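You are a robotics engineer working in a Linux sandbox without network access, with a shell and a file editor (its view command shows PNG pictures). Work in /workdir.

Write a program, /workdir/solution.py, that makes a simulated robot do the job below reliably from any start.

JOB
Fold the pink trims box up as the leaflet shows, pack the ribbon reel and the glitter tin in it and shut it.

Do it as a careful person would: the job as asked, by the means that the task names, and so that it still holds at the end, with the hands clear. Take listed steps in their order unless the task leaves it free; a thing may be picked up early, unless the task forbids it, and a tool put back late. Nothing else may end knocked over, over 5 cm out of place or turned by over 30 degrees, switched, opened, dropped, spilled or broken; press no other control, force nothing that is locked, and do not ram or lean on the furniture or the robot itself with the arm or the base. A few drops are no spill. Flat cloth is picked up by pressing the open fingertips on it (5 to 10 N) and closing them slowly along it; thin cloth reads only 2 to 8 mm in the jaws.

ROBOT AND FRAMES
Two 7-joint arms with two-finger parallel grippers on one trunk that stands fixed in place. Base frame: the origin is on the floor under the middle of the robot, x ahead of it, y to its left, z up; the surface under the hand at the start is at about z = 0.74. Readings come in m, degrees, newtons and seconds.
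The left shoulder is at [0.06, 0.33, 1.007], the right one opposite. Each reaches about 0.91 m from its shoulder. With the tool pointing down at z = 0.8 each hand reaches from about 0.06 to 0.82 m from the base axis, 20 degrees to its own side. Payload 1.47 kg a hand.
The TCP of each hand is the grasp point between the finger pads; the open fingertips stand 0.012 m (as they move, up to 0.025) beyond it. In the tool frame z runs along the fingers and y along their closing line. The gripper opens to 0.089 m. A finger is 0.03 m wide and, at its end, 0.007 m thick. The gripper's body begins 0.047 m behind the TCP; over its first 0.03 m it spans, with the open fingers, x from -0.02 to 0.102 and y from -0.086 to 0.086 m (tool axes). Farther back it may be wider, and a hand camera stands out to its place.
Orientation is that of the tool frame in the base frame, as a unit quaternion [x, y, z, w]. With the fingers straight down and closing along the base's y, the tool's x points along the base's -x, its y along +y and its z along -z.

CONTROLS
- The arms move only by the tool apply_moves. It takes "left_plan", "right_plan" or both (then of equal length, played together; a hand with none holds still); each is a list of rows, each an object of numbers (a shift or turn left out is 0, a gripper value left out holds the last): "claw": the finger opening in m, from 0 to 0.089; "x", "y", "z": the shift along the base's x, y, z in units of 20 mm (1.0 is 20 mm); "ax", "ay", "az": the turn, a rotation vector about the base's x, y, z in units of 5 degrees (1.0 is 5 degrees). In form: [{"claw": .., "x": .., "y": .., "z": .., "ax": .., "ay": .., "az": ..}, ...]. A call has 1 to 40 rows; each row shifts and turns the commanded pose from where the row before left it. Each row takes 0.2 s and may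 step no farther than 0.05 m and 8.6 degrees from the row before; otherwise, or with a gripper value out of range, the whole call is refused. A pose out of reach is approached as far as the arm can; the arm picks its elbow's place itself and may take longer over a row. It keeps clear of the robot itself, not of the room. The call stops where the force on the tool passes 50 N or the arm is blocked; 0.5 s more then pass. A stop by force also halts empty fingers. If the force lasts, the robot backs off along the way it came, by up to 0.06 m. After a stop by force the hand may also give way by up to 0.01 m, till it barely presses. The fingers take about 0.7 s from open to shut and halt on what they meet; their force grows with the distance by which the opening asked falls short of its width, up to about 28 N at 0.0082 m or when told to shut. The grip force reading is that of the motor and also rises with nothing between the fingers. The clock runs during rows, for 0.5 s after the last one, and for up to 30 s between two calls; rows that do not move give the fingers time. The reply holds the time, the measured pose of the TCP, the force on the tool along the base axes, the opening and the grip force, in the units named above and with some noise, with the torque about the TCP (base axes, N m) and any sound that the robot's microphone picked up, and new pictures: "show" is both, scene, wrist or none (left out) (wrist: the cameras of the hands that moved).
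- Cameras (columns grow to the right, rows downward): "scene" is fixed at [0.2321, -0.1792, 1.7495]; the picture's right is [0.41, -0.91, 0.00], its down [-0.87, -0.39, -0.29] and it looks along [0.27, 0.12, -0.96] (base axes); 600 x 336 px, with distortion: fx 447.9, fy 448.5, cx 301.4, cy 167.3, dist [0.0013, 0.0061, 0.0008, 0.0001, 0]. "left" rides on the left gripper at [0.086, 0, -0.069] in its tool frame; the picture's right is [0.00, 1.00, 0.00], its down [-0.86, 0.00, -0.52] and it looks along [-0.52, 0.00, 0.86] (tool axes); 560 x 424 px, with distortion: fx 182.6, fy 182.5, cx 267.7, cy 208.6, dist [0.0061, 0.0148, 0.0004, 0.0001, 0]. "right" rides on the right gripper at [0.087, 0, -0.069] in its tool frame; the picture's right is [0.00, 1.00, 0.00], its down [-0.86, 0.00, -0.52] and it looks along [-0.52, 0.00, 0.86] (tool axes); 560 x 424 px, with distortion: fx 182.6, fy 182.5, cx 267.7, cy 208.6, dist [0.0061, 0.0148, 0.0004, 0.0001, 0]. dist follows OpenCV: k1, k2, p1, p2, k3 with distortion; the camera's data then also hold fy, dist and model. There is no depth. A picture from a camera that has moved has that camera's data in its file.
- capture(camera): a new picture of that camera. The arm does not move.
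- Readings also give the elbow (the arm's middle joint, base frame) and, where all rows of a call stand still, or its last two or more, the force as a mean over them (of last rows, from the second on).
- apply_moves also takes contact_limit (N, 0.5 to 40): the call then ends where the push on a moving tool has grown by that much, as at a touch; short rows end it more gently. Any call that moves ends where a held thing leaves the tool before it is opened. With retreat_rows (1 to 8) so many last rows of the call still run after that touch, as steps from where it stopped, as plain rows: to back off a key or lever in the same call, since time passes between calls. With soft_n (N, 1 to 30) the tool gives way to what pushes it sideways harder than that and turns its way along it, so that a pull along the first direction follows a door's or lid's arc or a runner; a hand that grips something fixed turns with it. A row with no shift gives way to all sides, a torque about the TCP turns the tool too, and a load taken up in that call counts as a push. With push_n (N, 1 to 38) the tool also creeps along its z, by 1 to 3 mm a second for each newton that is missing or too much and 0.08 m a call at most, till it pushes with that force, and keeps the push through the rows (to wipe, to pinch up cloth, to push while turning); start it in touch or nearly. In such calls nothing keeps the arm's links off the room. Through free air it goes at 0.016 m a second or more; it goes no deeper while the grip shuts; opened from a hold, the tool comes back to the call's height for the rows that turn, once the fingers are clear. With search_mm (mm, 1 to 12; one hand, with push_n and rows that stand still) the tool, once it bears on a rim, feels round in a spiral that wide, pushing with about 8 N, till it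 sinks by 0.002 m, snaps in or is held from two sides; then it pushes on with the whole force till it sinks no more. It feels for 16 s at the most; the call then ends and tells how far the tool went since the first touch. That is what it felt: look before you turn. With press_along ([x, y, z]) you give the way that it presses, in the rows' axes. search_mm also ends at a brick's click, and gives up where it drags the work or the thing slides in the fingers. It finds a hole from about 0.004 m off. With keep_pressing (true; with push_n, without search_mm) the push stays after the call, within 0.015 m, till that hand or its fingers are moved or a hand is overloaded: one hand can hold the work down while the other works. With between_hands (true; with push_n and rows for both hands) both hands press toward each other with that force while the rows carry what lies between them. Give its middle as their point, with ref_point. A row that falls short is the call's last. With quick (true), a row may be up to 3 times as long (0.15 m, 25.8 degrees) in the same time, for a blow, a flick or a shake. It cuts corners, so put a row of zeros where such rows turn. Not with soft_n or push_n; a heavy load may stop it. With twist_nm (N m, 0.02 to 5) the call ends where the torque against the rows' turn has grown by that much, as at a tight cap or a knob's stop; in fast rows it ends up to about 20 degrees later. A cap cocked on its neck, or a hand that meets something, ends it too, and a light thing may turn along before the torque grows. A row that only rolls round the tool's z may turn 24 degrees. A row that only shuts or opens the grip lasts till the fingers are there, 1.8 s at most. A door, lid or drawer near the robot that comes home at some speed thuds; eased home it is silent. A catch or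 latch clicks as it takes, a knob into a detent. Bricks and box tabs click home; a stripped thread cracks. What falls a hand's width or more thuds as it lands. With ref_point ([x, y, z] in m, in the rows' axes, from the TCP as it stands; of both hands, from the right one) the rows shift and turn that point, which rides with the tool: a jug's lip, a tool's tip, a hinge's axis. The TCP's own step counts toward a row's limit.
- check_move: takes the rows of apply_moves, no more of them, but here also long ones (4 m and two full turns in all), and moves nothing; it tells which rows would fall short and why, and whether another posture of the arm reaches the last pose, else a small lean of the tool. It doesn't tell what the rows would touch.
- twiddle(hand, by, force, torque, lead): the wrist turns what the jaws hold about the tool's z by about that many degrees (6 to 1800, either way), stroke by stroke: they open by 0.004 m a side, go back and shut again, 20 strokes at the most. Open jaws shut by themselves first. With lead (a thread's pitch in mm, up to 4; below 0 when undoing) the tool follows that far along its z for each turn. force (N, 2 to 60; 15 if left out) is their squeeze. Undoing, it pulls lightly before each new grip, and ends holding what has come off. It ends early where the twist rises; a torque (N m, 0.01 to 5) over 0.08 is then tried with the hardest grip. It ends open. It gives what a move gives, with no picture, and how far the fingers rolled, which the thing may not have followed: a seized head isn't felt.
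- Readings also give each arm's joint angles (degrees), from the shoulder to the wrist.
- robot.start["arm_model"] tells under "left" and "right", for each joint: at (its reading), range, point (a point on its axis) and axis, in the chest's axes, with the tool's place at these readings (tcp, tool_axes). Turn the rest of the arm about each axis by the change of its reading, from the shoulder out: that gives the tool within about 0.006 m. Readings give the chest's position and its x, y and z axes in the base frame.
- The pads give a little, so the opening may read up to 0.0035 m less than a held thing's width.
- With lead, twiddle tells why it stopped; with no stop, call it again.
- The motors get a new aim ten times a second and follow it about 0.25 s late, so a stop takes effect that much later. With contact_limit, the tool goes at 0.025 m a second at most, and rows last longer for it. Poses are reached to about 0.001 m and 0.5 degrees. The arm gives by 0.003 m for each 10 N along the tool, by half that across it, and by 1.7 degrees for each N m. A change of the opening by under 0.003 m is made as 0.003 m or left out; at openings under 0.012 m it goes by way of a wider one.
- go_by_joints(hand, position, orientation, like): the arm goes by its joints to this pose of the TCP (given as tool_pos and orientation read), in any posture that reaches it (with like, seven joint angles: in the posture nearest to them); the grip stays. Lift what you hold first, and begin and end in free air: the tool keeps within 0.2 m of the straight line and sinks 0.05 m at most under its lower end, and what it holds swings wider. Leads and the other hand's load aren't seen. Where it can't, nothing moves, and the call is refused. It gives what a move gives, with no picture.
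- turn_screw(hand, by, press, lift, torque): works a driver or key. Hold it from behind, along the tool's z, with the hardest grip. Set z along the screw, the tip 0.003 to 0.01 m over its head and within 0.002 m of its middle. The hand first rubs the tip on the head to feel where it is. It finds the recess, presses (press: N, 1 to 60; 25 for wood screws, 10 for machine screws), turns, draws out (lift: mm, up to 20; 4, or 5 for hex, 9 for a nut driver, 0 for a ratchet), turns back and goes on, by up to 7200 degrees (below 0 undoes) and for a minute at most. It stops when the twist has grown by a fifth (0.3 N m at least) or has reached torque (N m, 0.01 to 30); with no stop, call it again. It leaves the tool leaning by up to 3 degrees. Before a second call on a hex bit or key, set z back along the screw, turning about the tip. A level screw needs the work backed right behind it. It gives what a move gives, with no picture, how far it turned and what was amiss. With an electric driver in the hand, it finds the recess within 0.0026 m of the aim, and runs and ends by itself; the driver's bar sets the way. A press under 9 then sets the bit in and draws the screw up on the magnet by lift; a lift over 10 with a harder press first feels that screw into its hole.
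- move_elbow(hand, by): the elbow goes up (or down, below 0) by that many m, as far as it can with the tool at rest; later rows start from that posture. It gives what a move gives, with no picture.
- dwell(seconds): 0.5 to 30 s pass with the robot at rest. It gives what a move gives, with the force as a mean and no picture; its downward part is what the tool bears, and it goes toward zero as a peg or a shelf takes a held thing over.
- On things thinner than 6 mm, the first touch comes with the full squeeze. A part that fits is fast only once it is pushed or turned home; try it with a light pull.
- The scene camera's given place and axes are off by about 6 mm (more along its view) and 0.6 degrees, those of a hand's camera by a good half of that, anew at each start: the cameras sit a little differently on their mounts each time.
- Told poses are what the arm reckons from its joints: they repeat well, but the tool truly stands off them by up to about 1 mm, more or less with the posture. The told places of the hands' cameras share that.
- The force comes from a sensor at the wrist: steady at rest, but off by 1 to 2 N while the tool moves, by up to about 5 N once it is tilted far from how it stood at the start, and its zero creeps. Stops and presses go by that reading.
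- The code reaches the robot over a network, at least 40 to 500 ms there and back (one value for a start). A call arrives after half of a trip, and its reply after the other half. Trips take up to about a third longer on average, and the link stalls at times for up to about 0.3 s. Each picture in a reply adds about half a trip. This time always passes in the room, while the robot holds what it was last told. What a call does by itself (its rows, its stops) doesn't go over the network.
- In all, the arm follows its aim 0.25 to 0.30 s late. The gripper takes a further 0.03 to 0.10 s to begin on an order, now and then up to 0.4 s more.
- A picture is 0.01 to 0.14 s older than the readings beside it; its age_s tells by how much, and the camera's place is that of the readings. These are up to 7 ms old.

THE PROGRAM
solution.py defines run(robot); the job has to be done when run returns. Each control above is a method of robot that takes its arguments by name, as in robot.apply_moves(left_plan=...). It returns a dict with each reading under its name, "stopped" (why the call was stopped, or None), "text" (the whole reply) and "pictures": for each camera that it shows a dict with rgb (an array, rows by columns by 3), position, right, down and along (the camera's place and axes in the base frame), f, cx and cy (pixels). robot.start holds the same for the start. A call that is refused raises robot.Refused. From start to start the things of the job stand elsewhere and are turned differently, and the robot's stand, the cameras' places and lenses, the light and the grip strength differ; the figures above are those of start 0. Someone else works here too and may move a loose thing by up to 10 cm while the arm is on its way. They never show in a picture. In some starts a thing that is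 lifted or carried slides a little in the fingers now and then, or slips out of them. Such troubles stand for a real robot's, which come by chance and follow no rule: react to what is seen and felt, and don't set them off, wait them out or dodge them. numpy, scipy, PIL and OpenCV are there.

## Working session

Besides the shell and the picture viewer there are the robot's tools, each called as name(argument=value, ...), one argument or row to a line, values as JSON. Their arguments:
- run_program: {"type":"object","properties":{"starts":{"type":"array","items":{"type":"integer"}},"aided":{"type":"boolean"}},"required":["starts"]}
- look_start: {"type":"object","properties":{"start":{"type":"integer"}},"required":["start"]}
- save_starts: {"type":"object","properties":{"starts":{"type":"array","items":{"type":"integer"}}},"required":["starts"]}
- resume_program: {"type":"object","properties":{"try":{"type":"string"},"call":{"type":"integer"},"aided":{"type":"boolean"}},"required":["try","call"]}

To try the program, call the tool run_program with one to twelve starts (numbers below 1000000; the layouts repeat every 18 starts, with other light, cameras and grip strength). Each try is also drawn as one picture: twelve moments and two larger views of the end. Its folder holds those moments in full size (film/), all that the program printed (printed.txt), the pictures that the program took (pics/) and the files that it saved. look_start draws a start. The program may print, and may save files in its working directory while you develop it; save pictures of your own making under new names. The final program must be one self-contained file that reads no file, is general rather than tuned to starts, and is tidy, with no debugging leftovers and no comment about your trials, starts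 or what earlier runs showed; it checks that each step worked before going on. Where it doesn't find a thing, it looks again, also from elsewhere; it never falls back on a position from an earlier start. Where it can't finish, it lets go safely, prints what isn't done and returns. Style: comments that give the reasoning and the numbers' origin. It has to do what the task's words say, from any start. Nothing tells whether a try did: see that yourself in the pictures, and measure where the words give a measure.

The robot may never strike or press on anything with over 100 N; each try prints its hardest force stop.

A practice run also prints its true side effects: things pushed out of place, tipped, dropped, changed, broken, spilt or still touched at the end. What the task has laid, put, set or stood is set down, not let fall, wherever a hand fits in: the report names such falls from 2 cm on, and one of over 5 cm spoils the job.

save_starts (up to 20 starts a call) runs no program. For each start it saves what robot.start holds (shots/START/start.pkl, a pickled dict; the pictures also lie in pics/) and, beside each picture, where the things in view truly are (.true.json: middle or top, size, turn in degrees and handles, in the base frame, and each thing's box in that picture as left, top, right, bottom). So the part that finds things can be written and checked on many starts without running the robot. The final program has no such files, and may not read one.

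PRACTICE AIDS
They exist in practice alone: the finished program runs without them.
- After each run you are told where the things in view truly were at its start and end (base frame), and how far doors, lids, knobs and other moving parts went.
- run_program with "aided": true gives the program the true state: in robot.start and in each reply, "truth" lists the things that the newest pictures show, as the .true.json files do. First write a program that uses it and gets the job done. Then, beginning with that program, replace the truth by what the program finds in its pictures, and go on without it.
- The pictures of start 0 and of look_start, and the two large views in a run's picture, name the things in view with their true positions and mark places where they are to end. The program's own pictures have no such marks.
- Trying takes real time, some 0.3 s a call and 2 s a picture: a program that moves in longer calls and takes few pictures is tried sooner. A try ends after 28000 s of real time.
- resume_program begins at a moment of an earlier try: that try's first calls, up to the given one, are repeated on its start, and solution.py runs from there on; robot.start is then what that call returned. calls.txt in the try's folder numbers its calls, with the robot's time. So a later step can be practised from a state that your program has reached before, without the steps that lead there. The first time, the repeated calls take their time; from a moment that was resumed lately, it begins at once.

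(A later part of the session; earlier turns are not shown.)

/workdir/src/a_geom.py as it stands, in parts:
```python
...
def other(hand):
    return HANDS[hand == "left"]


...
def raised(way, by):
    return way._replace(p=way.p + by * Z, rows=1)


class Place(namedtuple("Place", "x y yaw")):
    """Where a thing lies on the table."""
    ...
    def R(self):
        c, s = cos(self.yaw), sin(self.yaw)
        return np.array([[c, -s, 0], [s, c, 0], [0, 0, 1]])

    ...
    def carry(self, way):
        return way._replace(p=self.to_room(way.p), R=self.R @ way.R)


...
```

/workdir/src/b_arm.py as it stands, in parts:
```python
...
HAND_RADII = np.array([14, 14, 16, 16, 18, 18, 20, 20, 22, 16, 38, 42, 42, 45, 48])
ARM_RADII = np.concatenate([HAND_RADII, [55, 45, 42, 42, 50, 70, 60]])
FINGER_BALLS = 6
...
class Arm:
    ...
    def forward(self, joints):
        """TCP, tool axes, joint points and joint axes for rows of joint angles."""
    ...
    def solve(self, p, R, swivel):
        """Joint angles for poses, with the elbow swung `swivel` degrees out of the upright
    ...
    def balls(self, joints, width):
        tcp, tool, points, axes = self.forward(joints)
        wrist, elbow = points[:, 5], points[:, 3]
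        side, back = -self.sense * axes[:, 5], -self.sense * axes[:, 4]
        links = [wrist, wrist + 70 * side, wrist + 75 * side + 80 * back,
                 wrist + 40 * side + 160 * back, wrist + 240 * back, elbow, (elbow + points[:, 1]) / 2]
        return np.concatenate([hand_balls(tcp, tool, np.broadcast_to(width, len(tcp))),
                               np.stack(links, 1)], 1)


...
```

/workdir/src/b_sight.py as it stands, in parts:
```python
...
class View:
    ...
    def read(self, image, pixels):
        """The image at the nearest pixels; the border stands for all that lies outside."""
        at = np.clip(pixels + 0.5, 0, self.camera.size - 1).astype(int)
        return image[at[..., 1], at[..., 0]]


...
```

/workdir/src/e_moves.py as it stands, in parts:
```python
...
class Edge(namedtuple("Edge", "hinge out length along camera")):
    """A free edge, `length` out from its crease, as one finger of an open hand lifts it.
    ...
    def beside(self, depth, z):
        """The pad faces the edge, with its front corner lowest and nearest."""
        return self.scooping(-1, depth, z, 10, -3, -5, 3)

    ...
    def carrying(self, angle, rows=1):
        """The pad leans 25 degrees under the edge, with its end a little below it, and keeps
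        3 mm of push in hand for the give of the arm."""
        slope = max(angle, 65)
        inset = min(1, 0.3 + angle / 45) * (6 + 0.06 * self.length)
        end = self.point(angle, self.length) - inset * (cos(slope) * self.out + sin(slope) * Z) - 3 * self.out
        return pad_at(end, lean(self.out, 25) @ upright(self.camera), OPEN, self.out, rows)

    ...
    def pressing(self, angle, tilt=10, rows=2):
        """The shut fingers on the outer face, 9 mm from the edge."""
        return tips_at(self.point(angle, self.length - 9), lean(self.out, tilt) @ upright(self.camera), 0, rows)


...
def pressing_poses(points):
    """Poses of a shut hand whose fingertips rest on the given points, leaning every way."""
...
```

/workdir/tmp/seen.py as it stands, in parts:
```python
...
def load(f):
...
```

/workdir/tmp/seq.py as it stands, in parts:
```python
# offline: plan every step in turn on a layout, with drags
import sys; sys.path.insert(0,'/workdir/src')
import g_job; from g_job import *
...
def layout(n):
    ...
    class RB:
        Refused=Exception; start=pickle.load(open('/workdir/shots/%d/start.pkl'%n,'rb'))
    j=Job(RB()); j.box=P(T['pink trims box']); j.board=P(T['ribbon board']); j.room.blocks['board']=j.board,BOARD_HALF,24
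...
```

```bash
cd /workdir; for s in 7 17; do grep -B3 "MISS" runs/062_start$s/dev.txt | grep -v "^--" | sed 's/hand out of reach, approached as far as the arm can//' | cut -c1-230 | head -12; grep "plan" runs/062_start$s/dev.txt | tail -5 | cut -c1-160; done
```

```text
#260   l tip[ 28.3 209.1  53.6] e[1.8 1.2 0.8] F[2.1 0.4 1.8] w89
#261   l tip[ 71.5 207.7  45.4] e[-0.1 -0.3  0.2] F[-0.5 -0.6  0. ] w89
#262   l tip[ 74.3 208.   76.5] e[-53.9  -0.2  53.8] F[-0.2 -0.6 -0.2] w0 :: left : row 3 (row 3: the arm would meet the other arm; short by 0.006 m and 1.0 degrees)
#262 MISS the left hand was stopped: out of reach
#281 glance 466 -122 159.9 share 0.95/117 err[-0.3  0.6] 0.0
#282   l tip[ 95.6 211.9 116.9] e[0.2 0.2 0. ] F[-0.  -0.2 -0.1] w89
#283   l tip[ 88.3 209.8 125.9] e[60.8  1.5 73.5] F[-0.1 -0.3  0. ] w89 :: left : row 3 (row 3: the arm would meet the other arm; short by 0.004 m and 5.0 degrees)
#283 MISS the left hand was stopped: out of reach
#300   l tip[ 29.2 209.   51.8] e[ 2.2  0.8 -0.8] F[ 2.6 -1.   1.8] w89
#301   l tip[ 73.4 208.8  43.4] e[ 1.3  0.6 -1.6] F[-0.1 -0.3 -0.1] w89
#302   l tip[113.3 208.9  70.9] e[-18.2   0.7  49.4] F[ 0.4 -0.4 -0.1] w0 :: left : row 6 (row 6: the arm would meet the other arm; short by 0.007 m and 1.0 degrees)
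#302 MISS the left hand was stopped: out of reach
#226 plan left  score 35 spare 35
#242 plan left hinge[ 87. 208.] along[0. 1.] cam[0. 1.] score 30 spare 35 hold [-40. 220.   3.] z[ 53.  -0. -85.] x[-85.   0. -53.]
#272 plan left hinge[ 87. 208.] along[0. 1.] cam[0. 1.] score 24 spare 35 hold [-40. 220.   3.] z[ 60. -35. -72.] x[-64. -74. -18.]
#289 plan left hinge[ 87. 208.] along[0. 1.] cam[-0. -1.] score 21 spare 34 hold [-40. 190.   3.] z[ 53.  -0. -85.] x[-85.   0. -53.]
#310 plan left hinge[ 87. 208.] along[0. 1.] cam[-0. -1.] score 24 spare 34 hold [-40. 220.   3.] z[ 60. -35. -72.] x[-64. -74. -18.]
#57 glance 341 -89 173.5 share 0.90/87 err[0.1 0.5] -0.1
#58   l tip[16.1 -2.  73. ] e[-0.6  0.1 -0.3] F[0.8 0.1 0.6] w0
#59   l tip[16.2 -2.  73.2] e[-0.4  0.1 58.9] F[ 0.6 -0.1  0.6] w0 :: left : row 1 (row 1: the arm would meet the other arm; short by 0.03 m and 0.0 degrees)
#59 MISS the left hand was stopped: out of reach
#275   l tip[ 27.9 208.4  54.1] e[1.3 0.5 1.3] F[3.3 0.7 2.1] w89
#276   l tip[ 71.  207.7  45.8] e[-0.5 -0.3  0.6] F[ 0.6 -0.6 -0.1] w89
#277   l tip[ 69.4 207.9  77.8] e[-58.4  -0.1  55.2] F[ 0.8 -0.9  0. ] w0 :: left : row 3 (row 3: the arm would meet the other arm; short by 0.011 m and 2.0 degrees)
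#277 MISS the left hand was stopped: out of reach
#294 glance 409 -105 179.7 share 0.91/136 err[1.6 1.4] -0.2
#295   l tip[ 94.9 204.1 117.6] e[-0.4 -0.1  0.5] F[ 0.6 -1.  -0.4] w89
#296   l tip[ 88.8 206.9 126. ] e[61.2 -0.7 73.6] F[ 1.1 -0.9 -0.5] w89 :: left : row 3 (row 3: the arm would meet the other arm; short by 0.005 m and 6.0 degrees)
#296 MISS the left hand was stopped: out of reach
#226 plan left  score 24 spare 28 hold [91.5  0.  26. ] z[  0. -53. -85.] x[  0.  85. -53.]
#257 plan left hinge[ 87. 208.] along[-0. -1.] cam[0. 1.] score 25 spare 30 hold [-40. 220.   3.] z[ 26. -46. -85.] x[-63.  58. -51.]
#285 plan left hinge[ 87. 208.] along[-0. -1.] cam[0. 1.] score 16 spare 30 hold [-40. 220.   3.] z[ -0. -69. -72.] x[-100.    0.   -0.]
#302 plan left hinge[ 87. 208.] along[-0. -1.] cam[0. 1.] score 13 spare 30 hold [-40. 220.   3.] z[ 26. -46. -85.] x[-63.  58. -51.]
#319 plan left hinge[ 87. 208.] along[-0. -1.] cam[0. 1.] score 8 spare 30 hold [-40. 220.   3.] z[ 46. -26. -85.] x[-89.  -7. -46.]
```

```bash
cd /workdir; for s in 6 14 15 16; do echo == $s; grep -B3 "MISS the flap\|MISS the right" runs/062_start$s/dev.txt | grep -v "^--" | sed 's/hand out of reach, approached as far as the arm can//; s/BW=90 FW=90 IW=9. //; s/LFE=90 //; s/RFE=90 //;s/WT=8. //' | grep -v MISS| cut -c1-200 | head -6;  done; for s in 0 2 4 10 13; do grep -A4 " lid [0-9]* -*[0-9]* .*share" runs/062_start$s/dev.txt | grep "w3[01]" | tail -1 | cut -c1-200; done
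```

```text
== 6
#414   r tip[  0.4 -44.3  94.6] e[ 0.4 -0.5  0.2] F[-0.3 -0.3  1.3] w50 BW=89 FW=90 IW=97 LBE=90 LLW=99 LS=89 lid=63 LF=89 RLW=99 RS=89 box[ 1.3 -6.5]
#415   r tip[ -0.6 -31.6  91.5] e[-0.6 -0.5  0.7] F[ 0.  -0.6  2.2] w32 LBE=90 LLW=99 LS=89 lid=66 LF=112 RLW=99 RS=89 box[0.9 4.9]
#416   r tip[ -0.7 -31.6  91.6] e[-0.8  8.6 23.2] F[ 0.6 -0.3  1.6] w33 LBE=90 LLW=99 LS=89 lid=66 LF=111 RLW=99 RS=89 box[0.9 4.9] :: right : row 1 (row 1: joint 1 at its end (1 is at the shoulder); 
#466   r tip[ -0.  -30.2  91.5] e[-0.1 -0.1  0.2] F[ 0.6 -0.4  2. ] w33 BW=88 FW=90 IW=97 LBE=89 LLW=99 LS=89 lid=69 LF=96 RLW=99 RS=90 box[ 0.9 10.6] :: stopped in row 5 (right hand): the held thing 
#467   r tip[ -0.  -30.4  91.9] e[-0.  -0.2  0.6] F[ 0.4 -0.3  1.5] w33 BW=87 FW=90 IW=97 LBE=89 LLW=99 LS=89 lid=69 LF=96 RLW=99 RS=90 box[ 0.9 10.6]
#468   r tip[ -0.3 -33.7  84.3] e[-0.4  3.1 14.1] F[ 0.1 -0.1  1.8] w34 BW=89 FW=90 IW=97 LBE=90 LLW=99 LS=89 lid=71 LF=93 RLW=99 RS=90 box[ 0.8 13. ] :: stopped in row 4 (right hand): TOUCH
== 14
#396   r tip[ -0.2 -32.5  91.8] e[-0.3 -1.7  0.7] F[ 0.6 -0.6  1.7] w34 BW=89 FW=90 IW=97 LLW=98 LS=89 lid=66 LF=101 RBE=90 RLW=98 RS=90 box[-0.4  7.3] :: stopped in row 5 (right hand): the held thing
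#397   r tip[ -0.3 -29.7  91.4] e[-0.2  0.3 -0.1] F[-0.2 -0.5  1.3] w34 BW=88 FW=90 IW=97 LLW=98 LS=89 lid=68 LF=99 RBE=90 RLW=98 RS=90 box[-0.5 10.3]
#398   r tip[ -0.2 -33.   81.5] e[-0.2  3.3 11.4] F[0.2 0.  1.7] w26 LLW=98 LS=89 lid=72 LF=108 RBE=90 RLW=98 RS=90 box[-0.3 12.5] :: stopped in row 4 (right hand): TOUCH
== 15
#413   r tip[ -0.2 -43.7  95.1] e[-0.2 -0.   0.7] F[-1.1 -0.8  1.8] w50 LBE=90 LLW=99 LS=89 lid=62 LF=80 RBE=90 RLW=99 RS=90 box[ 0.5 -1.1]
#414   r tip[ -0.  -30.   92.1] e[0.  0.1 0.8] F[-0.9 -1.6  2.3] w34 BW=89 FW=90 IW=97 LBE=90 LLW=99 LS=89 lid=66 LF=98 RLW=99 RS=90 box[ 0.4 10.9]
#415   r tip[ -0.2 -33.1  83.1] e[-0.3  3.8 12.8] F[-1.3  0.5  3.4] w34 LBE=90 LLW=99 LS=89 lid=70 LF=95 RLW=99 RS=90 box[ 0.5 13.1] :: stopped in row 4 (right hand): TOUCH
== 16
#455   r tip[  0.2 -44.   94.7] e[ 0.2 -0.2  0.3] F[ 0.  -1.2  1.8] w50 LBE=90 LLW=99 LS=90 lid=63 LF=82 RLW=98 RS=90 box[ 0.9 -2.2]
#456   r tip[ -0.  -30.5  91.3] e[-0.1 -0.3  0. ] F[ 0.7 -1.3  1.9] w33 BW=89 FW=90 IW=98 LBE=90 LLW=99 LS=90 lid=67 LF=96 RLW=98 RS=90 box[ 0.9 11.9]
#457   r tip[  0.1 -32.8  84.1] e[ 0.1  4.3 13.9] F[0.3 0.7 3. ] w34 LBE=90 LLW=99 LS=90 lid=70 LF=94 RLW=98 RS=90 box[ 0.9 13.7] :: stopped in row 4 (right hand): TOUCH
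#490   r tip[  0.1 -43.6  93.8] e[ 0.3  0.2 -0.6] F[ 1.1 -0.8  1.8] w50 BW=89 FW=90 IW=98 LBE=90 LLW=98 LS=90 lid=65 LF=77 RLW=98 RS=90 box[0.7 0.1]
#491   r tip[  1.1 -30.   91.4] e[1.  0.2 0. ] F[ 0.4 -0.5  1.2] w34 BW=87 FW=90 IW=98 LBE=89 LLW=98 LS=90 lid=70 LF=89 RLW=98 RS=90 box[ 1.8 12.8]
#492   r tip[ -1.  -33.3  83.9] e[-1.1  3.6 13.7] F[-0.2  0.3  2.9] w34 BW=89 FW=90 IW=98 LBE=90 LLW=98 LS=90 lid=71 LF=88 RLW=98 RS=90 box[ 1.1 15.6] :: stopped in row 4 (right hand): TOUCH
```

```bash
cd /workdir; sed -n 262,264p runs/062_start7/calls.txt | cut -c1-300; ls runs/062_start7; awk '/right lid wing 0/,/right lid wing 1/' runs/062_start7/dev.txt | grep "jump\|plan" | cut -c1-150 | tail -9;  awk '/right lid wing 0/,/right lid wing 1/' runs/062_start17/dev.txt | grep "jump\|plan" | cut -c1-150 | tail -8; awk '/left side 0/,/left side 1/' runs/062_start17/dev.txt | grep "jump\|plan" | cut -c1-150; awk '/shut the lid 0/,/shut the lid 1/' runs/062_start6/dev.txt | grep "jump\|plan" | cut -c1-150 | head -5;  awk '/left side 0/,/left side 1/' runs/060_start8/dev.txt | grep "jump\|plan\|MISS" | cut -c1-150 | head; cat tmp/armov.py | head -20
```

```text
262 558.8 s apply_moves
263 559.6 s apply_moves
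264 560.4 s apply_moves
calls.txt
dev.txt
film
film.png
pics
printed.txt
seen
solution.py
state
#238   l jump [ -4 -49   0 153   0  75  -4]
#241   l jump [  50   34    3   69   -2   77 -142]
#242 plan left hinge[ 87. 208.] along[0. 1.] cam[0. 1.] score 30 spare 35 hold [-40. 220.   3.] z[ 53.  -0. -85.] x[-85.   0. -53.]
#243   l jump [ -5 -49   0 153   0  76  -5]
#245   r jump [ -7  13   1 118   7  81  11]
#251   l jump [ 68  36   2  86  -8  49 -41]
#266   l jump [ -4 -49   0 153   0  75  -4]
#268   r jump [-50 -37  -2 147  -1  70 -51]
#271   l jump [  50   35    3   68   -2   77 -142]
#257 plan left hinge[ 87. 208.] along[-0. -1.] cam[0. 1.] score 25 spare 30 hold [-40. 220.   3.] z[ 26. -46. -85.] x[-63.  58. -51.]
#258   l jump [ -4 -49   0 153   0  76  -5]
#260   r jump [-17   9   5 124  24  72  21]
#266   l jump [ 71  52   1  56 -12  73  -9]
#279   l jump [ -4 -49   0 154   0  75  -5]
#281   r jump [-50 -36  -2 147  -1  70 -51]
#284   l jump [54 24  1 84 -1 72 55]
#53 plan right hinge[-91.5 -25. ] along[ 0. -1.] cam[ 0. -1.] score 27 spare 35 hold [30.  0.  3.] z[-35. -60. -72.] x[-93.  12.  35.]
#54   l jump [ -4 -49   0 153   0  76  -5]
#56   l jump [ 74  33   1  93 -34  86  81]
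#61   l jump [ -5 -49   0 153   0  76  -5]
#64   l jump [58 14  3 99 -1 67 61]
#391 plan right hinge[ 0.  71.5] along[-1.  0.] cam[-1.  0.] score 12 spare 23 hold [ 91.5 -18.   32. ] z[  0.  69. -72.] x[  0. -72. -69.]
#392   l jump [ -5 -49   0 153   0  76  -5]
#394   l jump [ 25  16   1 119  55  58  57]
#399   r jump [ 64 -25 -63 149 -25  37  50]
#411   l jump [ -5 -49   0 153   0  76  -5]
#53 plan right hinge[-91.5 -25. ] along[ 0. -1.] cam[ 0. -1.] score 27 spare 35 hold [30.  0.  3.] z[-35. -60. -72.] x[-93.  12.  35.]
#54   l jump [ -5 -49   0 153   0  75  -5]
#57   l jump [ 29  -3   7 107 -16  90  34]
#58 MISS the left arm found no way: it found no way there; nothing moved
#59   l jump [ -4 -49   0 153   0  76  -5]
#62   l jump [62 25  1 82  0 72 63]
import sys; sys.path.insert(0,'/workdir')
from xl import *; from vis import *
import pickle,cv2
ims=[]
for k in (0,2,5,12,8,14):
    s=pickle.load(open(f'shots/{k}/start.pkl','rb')); c=s['pictures']['scene']; S=1.6
    im=cv2.resize(c['rgb'],None,fx=S,fy=S,interpolation=cv2.INTER_CUBIC)
    for h in H:
        K=Kin(s['arm_model'][h],np.array(s['chest position'])); p,R,P,A=K.fk(K.q0)
        z=R[:,2]; pts=[(P[1],65),(P[3],65),(P[5],60),(P[5]+A[5]*0.06,5),(P[5]-A[5]*0.06,5),(P[6]-z*0.097,50),(P[6],42),(p-z*0.08,42),(p,10)]
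        for q,r in pts:
            uv=project(c,q[None])[0]*S; d=(q-np.array(c['position']))@np.array(c['along'])
            cv2.circle(im,tuple(int(v) for v in uv),int(r/1000*c['f']/d*S),(255,0,0) if r!=5 else (0,0,255),1)
        uv=project(c,(P[5]+A[5]*0.06)[None])[0]*S; cv2.putText(im,'+',tuple(int(v) for v in uv),0,0.8,(0,0,255),2)
    ims.append(im)
Image.fromarray(np.vstack([np.hstack(ims[i:i+2]) for i in (0,2,4)])).save('tmp/m.png')
```

```bash
cd /workdir/tmp; cat > meet.py <<'E'
import sys; sys.path.insert(0,'/workdir/src')
from g_job import *
names=['f1','f1','f2','f2','f3','f3','kn','kn','cam','brk','b80','b115','b155','b200','b247','wrist','side','l80','l160','l240','elbow','upper']
def rep(n,box,hand,jw,jh,way,label):
    st=pickle.load(open('/workdir/shots/%d/start.pkl'%n,'rb')); A={h:Arm(st,h) for h in HANDS}
    w=box.carry(way); j,e=A[hand].solve(w.p,w.R,jw[2])
    a=A[hand].balls(j,w.width)[0]; b=A[other(hand)].balls(np.array(jh,float),0)[0]
    D=np.linalg.norm(a[:,None]-b,axis=2)-ARM_RADII[:,None]-ARM_RADII
    o=np.dstack(np.unravel_index(np.argsort(D.ravel())[:4],D.shape))[0]
    print(label,j[0].round(),' '.join('%s-%s %.0f'%(names[i],names[k],D[i,k]) for i,k in o))
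for n,box,jh,jw,al in ((7,Place(466,-122,160),[-7,13,1,118,7,81,11],[68,36,2,86,-8,49,-41],V),(17,Place(410,-104,180),[-17,9,5,124,24,72,21],[71,52,1,56,-12,73,-9],-V)):
    st=pickle.load(open('/workdir/shots/%d/start.pkl'%n,'rb')); R=Arm(st,'right'); p,Rr,*_=R.forward(np.array(jh,float)); jh=R.solve(p-105*Z,Rr,jh[2])[0][0]
    e=Edge(np.array([87.,208,0]),U,45.6,al,V)
    out=e.pressing(35,15); out=out._replace(p=out.p+14*U)
    for lab,w in (('hover',raised(e.beside(-5,0),108)),('beside',e.beside(-5,0)),('carry30',e.carrying(30)),('carry45',e.carrying(45)),('FAIL~',raised(e.carrying(45),35)),('out50',raised(out,50)),('out',out)): rep(n,box,'left',jw,jh,w,lab)
st=pickle.load(open('/workdir/shots/17/start.pkl','rb')); L=Arm(st,'left'); p,Rr,*_=L.forward(np.array([74,33,1,93,-34,86,81.])); B=Place(341,-89,173.5)
for dz in (0,-144,-160,-200): rep(17,Place(0,0,0),'left',[0,0,1],[-50,-37,-2,147,-1,70,-51],Way(p[0]+dz*Z,Rr[0],0),'s17 hold %d'%dz)
E
python meet.py
```

```text
hover [ 68.  36.   2.  85.  -8.  50. -41.] b247-upper 42 b247-elbow 53 b200-upper 59 b247-l240 66
beside [ 68.  46.   2.  88. -10.  37. -38.] f1-f1 55 f1-f1 56 kn-b80 61 f2-f1 62
carry30 [ 70.  43.   2.  92. -37.  35. -10.] b247-upper 56 f1-f2 63 f1-f2 64 f1-f1 64
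carry45 [ 70.  42.   2.  91. -36.  36. -12.] b247-upper 51 f1-f2 61 f1-f2 62 f1-f3 62
FAIL~ [ 70.  39.   2.  91. -34.  39. -15.] b247-upper 29 f1-b80 65 b200-upper 66 f2-b80 76
out50 [ 73.  34.   2.  95. -19.  44. -23.] b247-upper 14 b200-upper 46 wrist-upper 72 b155-upper 84
out [ 72.  39.   2.  96. -22.  38. -20.] b247-upper 44 b200-upper 83 wrist-upper 95 b155-upper 125
hover [ 71.  52.   1.  56. -12.  73.  -9.] b247-upper 30 b247-l240 37 wrist-upper 37 b247-l160 42
beside [ 71.  59.   1.  61. -13.  61.  -7.] kn-b80 58 kn-kn 60 kn-f3 61 f1-f1 62
carry30 [ 73.  53.   1.  72. -32.  52.   3.] b247-upper 46 f1-f3 62 f1-f2 62 f1-kn 64
carry45 [ 73.  52.   1.  72. -32.  53.   2.] b247-upper 43 f1-f3 58 f1-kn 58 f1-b80 59
FAIL~ [ 73.  49.   1.  71. -30.  56.  -0.] b247-upper 18 wrist-upper 51 f1-b80 59 b200-upper 64
out50 [ 75.  46.   1.  73. -18.  58.  -5.] b247-upper -8 wrist-upper 29 b200-upper 34 b247-elbow 76
out [ 75.  50.   1.  75. -19.  53.  -3.] b247-upper 28 wrist-upper 57 b200-upper 75 side-upper 96
s17 hold 0 [ 74.  33.   1.  93. -34.  86.  81.] wrist-upper 100 b247-upper 113 b200-upper 154 side-upper 158
s17 hold -144 [ 73.  48.   1.  92. -36.  73.  89.] wrist-upper 175 l240-upper 179 l160-upper 179 l240-elbow 190
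s17 hold -160 [ 73.  50.   1.  92. -37.  72.  90.] l240-upper 177 l160-upper 181 wrist-upper 187 l240-elbow 194
s17 hold -200 [ 73.  56.   1.  89. -38.  70.  92.] l240-upper 175 l160-upper 190 l240-elbow 208 wrist-upper 216
```

```bash
cd /workdir; python - <<'E'
def sub(p,a,b):
    s=open(p).read(); assert s.count(a)==1,(p,a,s.count(a)); open(p,'w').write(s.replace(a,b))
p='src/b_arm.py'
sub(p,"[55, 45, 42, 42, 50, 70, 60]","[55, 45, 42, 42, 50, 70, 60, 60, 60, 70]")
sub(p,"""                 wrist + 40 * side + 160 * back, wrist + 240 * back, elbow, (elbow + points[:, 1]) / 2]""","""                 wrist + 40 * side + 160 * back, wrist + 240 * back, *np.linspace(elbow, points[:, 1], 5)]""")
sub('tmp/meet.py',"'elbow','upper']","'elbow','u1','u2','u3','sh']")
E
cd tmp; cat >> meet.py <<'E'
B=Place(345,-152,174)
for n,B in ((8,Place(345,-152,174)),(17,Place(341,-89,173.5))):
  for w,pt,t in pressing_poses(np.array([[30.,0,3]])):
    if np.abs(w.R[:,2]-[-.35,-.60,-.72]).max()<.02 and np.abs(w.R[:,0]-[-.93,.12,.35]).max()<.02:
        for dz in (200,62,30,0): rep(n,B,'left',[0,0,1],[-50,-37,-2,147,-1,70,-51],raised(w,dz),'s%d hold +%d'%(n,dz))
E
python meet.py | grep -v "beside\|carry\|s17 hold [-0]"
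```

```text
hover [ 68.  36.   2.  85.  -8.  50. -41.] b247-u1 35 b247-u2 42 b247-elbow 53 b200-u2 59
FAIL~ [ 70.  39.   2.  91. -34.  39. -15.] b247-u2 29 b247-u3 37 b247-u1 59 b200-u3 62
out50 [ 73.  34.   2.  95. -19.  44. -23.] b247-u2 14 b247-u3 26 b200-u3 41 b247-u1 44
out [ 72.  39.   2.  96. -22.  38. -20.] b247-u3 33 b247-u2 44 b247-sh 49 b200-u3 62
hover [ 71.  52.   1.  56. -12.  73.  -9.] b247-u1 24 b247-u2 30 b247-l240 37 wrist-u2 37
FAIL~ [ 73.  49.   1.  71. -30.  56.  -0.] b247-u2 18 b247-u3 25 wrist-u2 51 wrist-u3 51
out50 [ 75.  46.   1.  73. -18.  58.  -5.] b247-u2 -8 b247-u3 5 b200-u3 27 b247-u1 28
out [ 75.  50.   1.  75. -19.  53.  -3.] b247-u3 14 b247-u2 28 b247-sh 32 wrist-u3 41
s8 hold +200 [ 76.  41.   1.  64. -33. 105.  71.] wrist-u2 71 wrist-u3 85 wrist-u1 86 b247-u3 86
s8 hold +62 [ 75.  48.   1.  74. -33.  90.  80.] b247-sh 43 wrist-sh 50 wrist-u3 64 b200-sh 73
s8 hold +30 [ 75.  51.   1.  74. -33.  87.  81.] b247-sh 45 wrist-sh 47 wrist-u3 73 b200-sh 81
s8 hold +0 [ 75.  54.   1.  74. -33.  85.  83.] wrist-sh 49 b247-sh 54 wrist-u3 85 b200-sh 93
s17 hold +200 [ 75.  26.   1.  87. -33.  97.  74.] b247-u3 93 b247-u2 93 wrist-u2 94 wrist-u1 99
s17 hold +62 [ 74.  36.   1.  95. -34.  82.  83.] b247-sh 61 wrist-sh 90 b247-u3 90 wrist-u3 95
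s17 hold +30 [ 73.  39.   1.  95. -35.  79.  85.] b247-sh 63 wrist-sh 87 wrist-u3 103 b247-u3 103
s17 hold +0 [ 73.  42.   1.  95. -35.  76.  87.] b247-sh 71 wrist-sh 89 wrist-u3 113 b200-sh 115
```

```bash
cd /workdir; wc -l src/*.py; cat src/a_geom.py; cat src/b_arm.py
```

```text
  184 src/a_geom.py
  104 src/b_arm.py
  369 src/b_sight.py
  141 src/c_rig.py
  156 src/d_plan.py
  103 src/devlog.py
  173 src/e_moves.py
  318 src/f_bench.py
  354 src/g_job.py
 1902 total
import re
from collections import namedtuple
from functools import partial
from itertools import product

import cv2
import numpy as np
from scipy.spatial.transform import Rotation

# Lengths are in mm and angles in degrees; metres appear only where the robot is addressed.
# Two frames are used, both with z = 0 on the table: the room (the robot's base axes) and
# the box (origin in the middle of its base, U along the front wall, V toward the lid).
U, V, Z = np.eye(3)
TABLE = 740.0
HANDS = ("left", "right")
OPEN = 89.0


class Miss(Exception):
    """An attempt that went wrong and can be made again."""


class GiveUp(Exception):
    """A step that cannot be completed; the text says which."""


def other(hand):
    return HANDS[hand == "left"]


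def unit(vector):
    return np.asarray(vector, float) / np.linalg.norm(vector)


def sin(degrees):
    return np.sin(np.radians(degrees))


def cos(degrees):
    return np.cos(np.radians(degrees))


def wrap(degrees):
    return (degrees + 180) % 360 - 180


def heading(degrees):
    return np.array([cos(degrees), sin(degrees), 0.0])


def turn(axis, degrees):
    return Rotation.from_rotvec(unit(axis) * degrees, degrees=True).as_matrix()


def lean(toward, degrees):
    """The rotation that tips an upright hand's wrist toward a level direction."""
    return turn(np.cross(Z, toward), degrees)


def upright(camera):
    """Tool axes with the fingers straight down and the camera on the given side."""
    return np.column_stack([camera, np.cross(-Z, camera), -Z])


def tip_reach(width):
    """How far the fingertips stand beyond the TCP: they swing on a 55 mm crank."""
    return -29.9 + 55 * np.sqrt(1 - ((width - 18) / 110) ** 2)


# A pose of a hand: TCP, tool axes, opening, and the least number of rows to take to it.
Way = namedtuple("Way", "p R width rows", defaults=[1])


def tips_at(point, R, width, rows=1, offset=(0, 0)):
    """The pose that puts the middle between the fingertips (plus a tool x, y offset) at a point."""
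    return Way(np.asarray(point, float) - R @ [*offset, tip_reach(width)], R, width, rows)


def pad_at(point, R, width, side, rows=1, corner=np.zeros(3)):
    """The pose that puts the end of the pad of the finger on `side` at a point: the middle
    of that 30 mm edge, or its corner in the direction `corner`."""
    offset = 15 * np.sign(R[:, 0] @ corner), width / 2 * np.sign(R[:, 1] @ side)
    return tips_at(point, R, width, rows, offset)


def raised(way, by):
    return way._replace(p=way.p + by * Z, rows=1)


class Place(namedtuple("Place", "x y yaw")):
    """Where a thing lies on the table."""

    @property
    def R(self):
        c, s = cos(self.yaw), sin(self.yaw)
        return np.array([[c, -s, 0], [s, c, 0], [0, 0, 1]])

    def to_room(self, points):
        return np.asarray(points, float) @ self.R.T + [self.x, self.y, 0]

    def from_room(self, points):
        return (np.asarray(points, float) - [self.x, self.y, 0]) @ self.R

    def carry(self, way):
        return way._replace(p=self.to_room(way.p), R=self.R @ way.R)


# ---------------------------------------------------------------------------------------
# The blank, as measured on its pictures. The card is 3 mm thick and folds about its middle.

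CARD = 3.0
SIDE_HINGE, SIDE_EDGE = 91.5, 145.0
EAR_HINGE = 68.0
WALL_HINGE, WALL_HEIGHT = 71.5, 53.3
FRONT_EDGE = 183.0
WING_HINGE, WING_EDGE = 87.0, 132.6
FLAP_HINGE, FLAP_EDGE = 257.8, 303.0

# A panel hangs on its parent by a crease through `hinge`; `out` points away from the crease.
Panel = namedtuple("Panel", "parent hinge out outline")


def mirrored(half):
    return half + [(-u, v) for u, v in half[::-1]]


def make_panels():
    panels = {
        "base": Panel(None, (0, 0), V, mirrored([(91.5, -71.5), (91.5, 71.5)])),
        "front wall": Panel("base", (0, -71.5), -V, mirrored([(93, -124.3), (93, -71.5)])),
        "wall top": Panel("front wall", (0, -124.3), -V, mirrored([(93, -131.5), (93, -124.3)])),
        "inner wall": Panel("wall top", (0, -131.5), -V, mirrored(
            [(35, -183.3), (35, -186.4), (66, -186.4), (66, -183.3), (86.5, -183.3), (89.4, -131.5)])),
        "back wall": Panel("base", (0, 71.5), V, mirrored([(92, 71.5), (92, 124.8)])),
        "lid": Panel("back wall", (0, 124.8), V, mirrored([(87, 124.8), (87, 257.8)])),
        "lid flap": Panel("lid", (0, 257.8), V, mirrored([(82.5, 257.8), (71.2, 303)])),
    }
    ear = [(94.5, 68), (143.3, 68), (143.3, 108.5), (133.5, 129.1), (94.5, 129.1)]
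    wing = [(87, 130), (109.5, 143), (123.5, 161), (132.6, 181), (132.6, 234.5), (87, 252)]
    for s, name in ((1, "right"), (-1, "left")):
        panels[name + " side"] = Panel("base", (s * 91.5, 0), s * U, [
            (s * 91.5, -68), (s * 145, -68), (s * 145, 68), (s * 91.5, 68)])
        panels[name + " lid wing"] = Panel("lid", (s * 87, 0), s * U, [(s * u, v) for u, v in wing])
        for e, end in ((1, "back"), (-1, "front")):
            panels[f"{name} {end} ear"] = Panel(
                name + " side", (0, e * 68), e * V, [(s * u, e * v) for u, v in ear])
    return panels


PANELS = make_panels()


def named(sign):
    return "right" if sign > 0 else "left"


def fold(angles):
    """For each panel, the rotation and shift that take it from the flat blank to its place."""
    frames = {}
    for name, panel in PANELS.items():
        R, shift = frames.get(panel.parent, (np.eye(3), np.zeros(3)))
        angle = angles.get(name, 0)
        if angle:
            hinge = np.array([*panel.hinge, CARD / 2])
            bend = turn(np.cross(panel.out, Z), angle)
            R, shift = R @ bend, R @ (hinge - bend @ hinge) + shift
        frames[name] = R, shift
    return frames


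def along_outline(outline, spacing):
    """Points at most `spacing` apart round a closed outline."""
    corners = np.array(outline, float)
    return np.vstack([np.linspace(a, b, int(np.linalg.norm(b - a) / spacing) + 1, endpoint=False)
                      for a, b in zip(corners, np.roll(corners, -1, 0))])


def card_points(angles, spacing=15):
    """Points on the rims of all panels, in the box frame."""
    points = []
    for name, (R, shift) in fold(angles).items():
        rim = along_outline(PANELS[name].outline, spacing)
        points.append(np.column_stack([rim, np.full(len(rim), CARD / 2)]) @ R.T + shift)
    return np.vstack(points)
from a_geom import *

# ---------------------------------------------------------------------------------------
# The arms. The robot keeps clear of itself only by stopping short, and not of the room at
# all, so postures are chosen beforehand on a model made of balls.

HAND_RADII = np.array([14, 14, 16, 16, 18, 18, 20, 20, 22, 16, 38, 42, 42, 45, 48])
ARM_RADII = np.concatenate([HAND_RADII, [55, 45, 42, 42, 50, 70, 60, 60, 60, 70]])
FINGER_BALLS = 6
CAMERA_MOUNT = np.array([86.0, 0, -69])


def hand_balls(p, R, width):
    """Centres of the balls that cover a hand (fingers, knuckles, camera, bracket, body and
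    wrist) for any number of poses."""
    p, R, width = np.reshape(p, (-1, 3)), np.reshape(R, (-1, 3, 3)), np.ravel(width)
    local = np.zeros((len(p), len(HAND_RADII), 3))
    local[:, :6, 1] = (width[:, None] / 2 + [2, 2, 4, 4, 8, 8]) * np.tile([1, -1], 3)
    local[:, :6, 2] = tip_reach(width)[:, None] - [16, 16, 37, 37, 58, 58]
    local[:, 6:8, 1] = np.outer(25 + 0.46 * width, [1, -1])
    local[:, 6:8, 2] = -58
    local[:, 8:] = [CAMERA_MOUNT, (55, 0, -100), (0, 0, -80), (0, 0, -115), (0, 0, -155),
                    (0, 0, -200), (0, 0, -247)]
    return p[:, None] + local @ R.transpose(0, 2, 1)


def underside(way):
    """The height of a hand's lowest part."""
    return (hand_balls(*way[:3])[0, :, 2] - HAND_RADII).min()


class Arm:
    def __init__(self, start, hand):
        model = start["arm_model"][hand]
        axes = np.array(start["chest axes"])
        origin = np.array(start["chest position"]) * 1000 - TABLE * Z
        self.zero = np.array(model["at"], float)
        self.limits = np.array(model["range"], float)
        self.points = np.array(model["point"]) * 1000 @ axes + origin
        self.axes = np.array([unit(axis) for axis in model["axis"]]) @ axes
        self.tcp = np.array(model["tcp"]) * 1000 @ axes + origin
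        self.tool = Rotation.from_matrix((np.array(model["tool_axes"]) @ axes).T).as_matrix()
        self.skew = np.array([np.cross(np.eye(3), axis) for axis in self.axes])
        # The two arms are alike but count their odd joints in opposite senses.
        self.sense = np.sign(self.axes[0, 2])

    def forward(self, joints):
        """TCP, tool axes, joint points and joint axes for rows of joint angles."""
        change = np.reshape(joints, (-1, 7)) - self.zero
        R, shift = np.tile(np.eye(3), (len(change), 1, 1)), np.zeros((len(change), 3))
        points, axes = np.zeros((2, len(change), 7, 3))
        for i, skew in enumerate(self.skew):
            points[:, i], axes[:, i] = R @ self.points[i] + shift, R @ self.axes[i]
            angle = change[:, i, None, None]
            R = R @ (np.eye(3) + sin(angle) * skew + (1 - cos(angle)) * (skew @ skew))
            shift = points[:, i] - R @ self.points[i]
        return R @ self.tcp + shift, R @ self.tool, points, axes

    def solve(self, p, R, swivel):
        """Joint angles for poses, with the elbow swung `swivel` degrees out of the upright
        plane, and the ease of each posture: the degrees it has to spare (below 0: not reached)."""
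        p, R = np.reshape(p, (-1, 3)), np.reshape(R, (-1, 3, 3))
        out = p - 200 * R[:, :, 2] - self.points[0]
        joints = np.tile([0.0, 20, 0, 100, 0, 60, 0], (len(p), 1))
        joints[:, 2] = swivel
        joints[:, 0] = self.sense * np.degrees(np.arctan2(out[:, 1], out[:, 0])) - joints[:, 2]
        free = [0, 1, 3, 4, 5]
        for _ in range(22):
            tcp, tool, points, axes = self.forward(joints)
            miss = np.hstack([p - tcp, 300 * (R[:, :, 2] - tool[:, :, 2])])
            slope = np.concatenate([np.cross(axes, tcp[:, None] - points),
                                    300 * np.cross(axes, tool[:, None, :, 2])], 2)[:, free]
            step = np.linalg.solve(slope @ slope.transpose(0, 2, 1) + 100 * np.eye(5),
                                   slope @ miss[..., None])[..., 0]
            joints[:, free] += np.degrees(step / np.maximum(1, np.abs(step).max(1) / 0.4)[:, None])
        # The last joint only rolls the tool, so it follows from the rest.
        _, tool, _, axes = self.forward(joints)
        have, want = tool[:, :, 0], R[:, :, 0]
        joints[:, 6] += np.degrees(np.arctan2((np.cross(have, want) * axes[:, 6]).sum(1),
                                              (have * want).sum(1)))
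        joints = wrap(joints)
        spare = np.minimum(joints - self.limits[:, 0], self.limits[:, 1] - joints).min(1)
        # The elbow is straight at 23 degrees. The wrist is straight at 0, where the arm's own
        # solver swings it about unforeseeably.
        ease = np.minimum.reduce([spare + 10, joints[:, 3] - 25, 1.5 * (joints[:, 5] - 5)])
        return joints, np.where((np.abs(miss).max(1) < 1.5) & (spare > 0), ease, -100.0)

    def balls(self, joints, width):
        tcp, tool, points, axes = self.forward(joints)
        wrist, elbow = points[:, 5], points[:, 3]
        side, back = -self.sense * axes[:, 5], -self.sense * axes[:, 4]
        links = [wrist, wrist + 70 * side, wrist + 75 * side + 80 * back,
                 wrist + 40 * side + 160 * back, wrist + 240 * back, *np.linspace(elbow, points[:, 1], 5)]
        return np.concatenate([hand_balls(tcp, tool, np.broadcast_to(width, len(tcp))),
                               np.stack(links, 1)], 1)


def gaps(balls, radii, points, sizes=0):
    """For each set of balls, the least gap to any of the given points (or balls of `sizes`)."""
    points = np.reshape(points, (-1, 3))
    flat = balls.reshape(-1, 3)
    squares = (flat ** 2).sum(1)[:, None] + (points ** 2).sum(1) - 2 * flat @ points.T
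    nearest = (np.sqrt(np.maximum(squares, 0)) - sizes).min(1, initial=1000)
    return (nearest.reshape(balls.shape[:2]) - radii).min(1)
```

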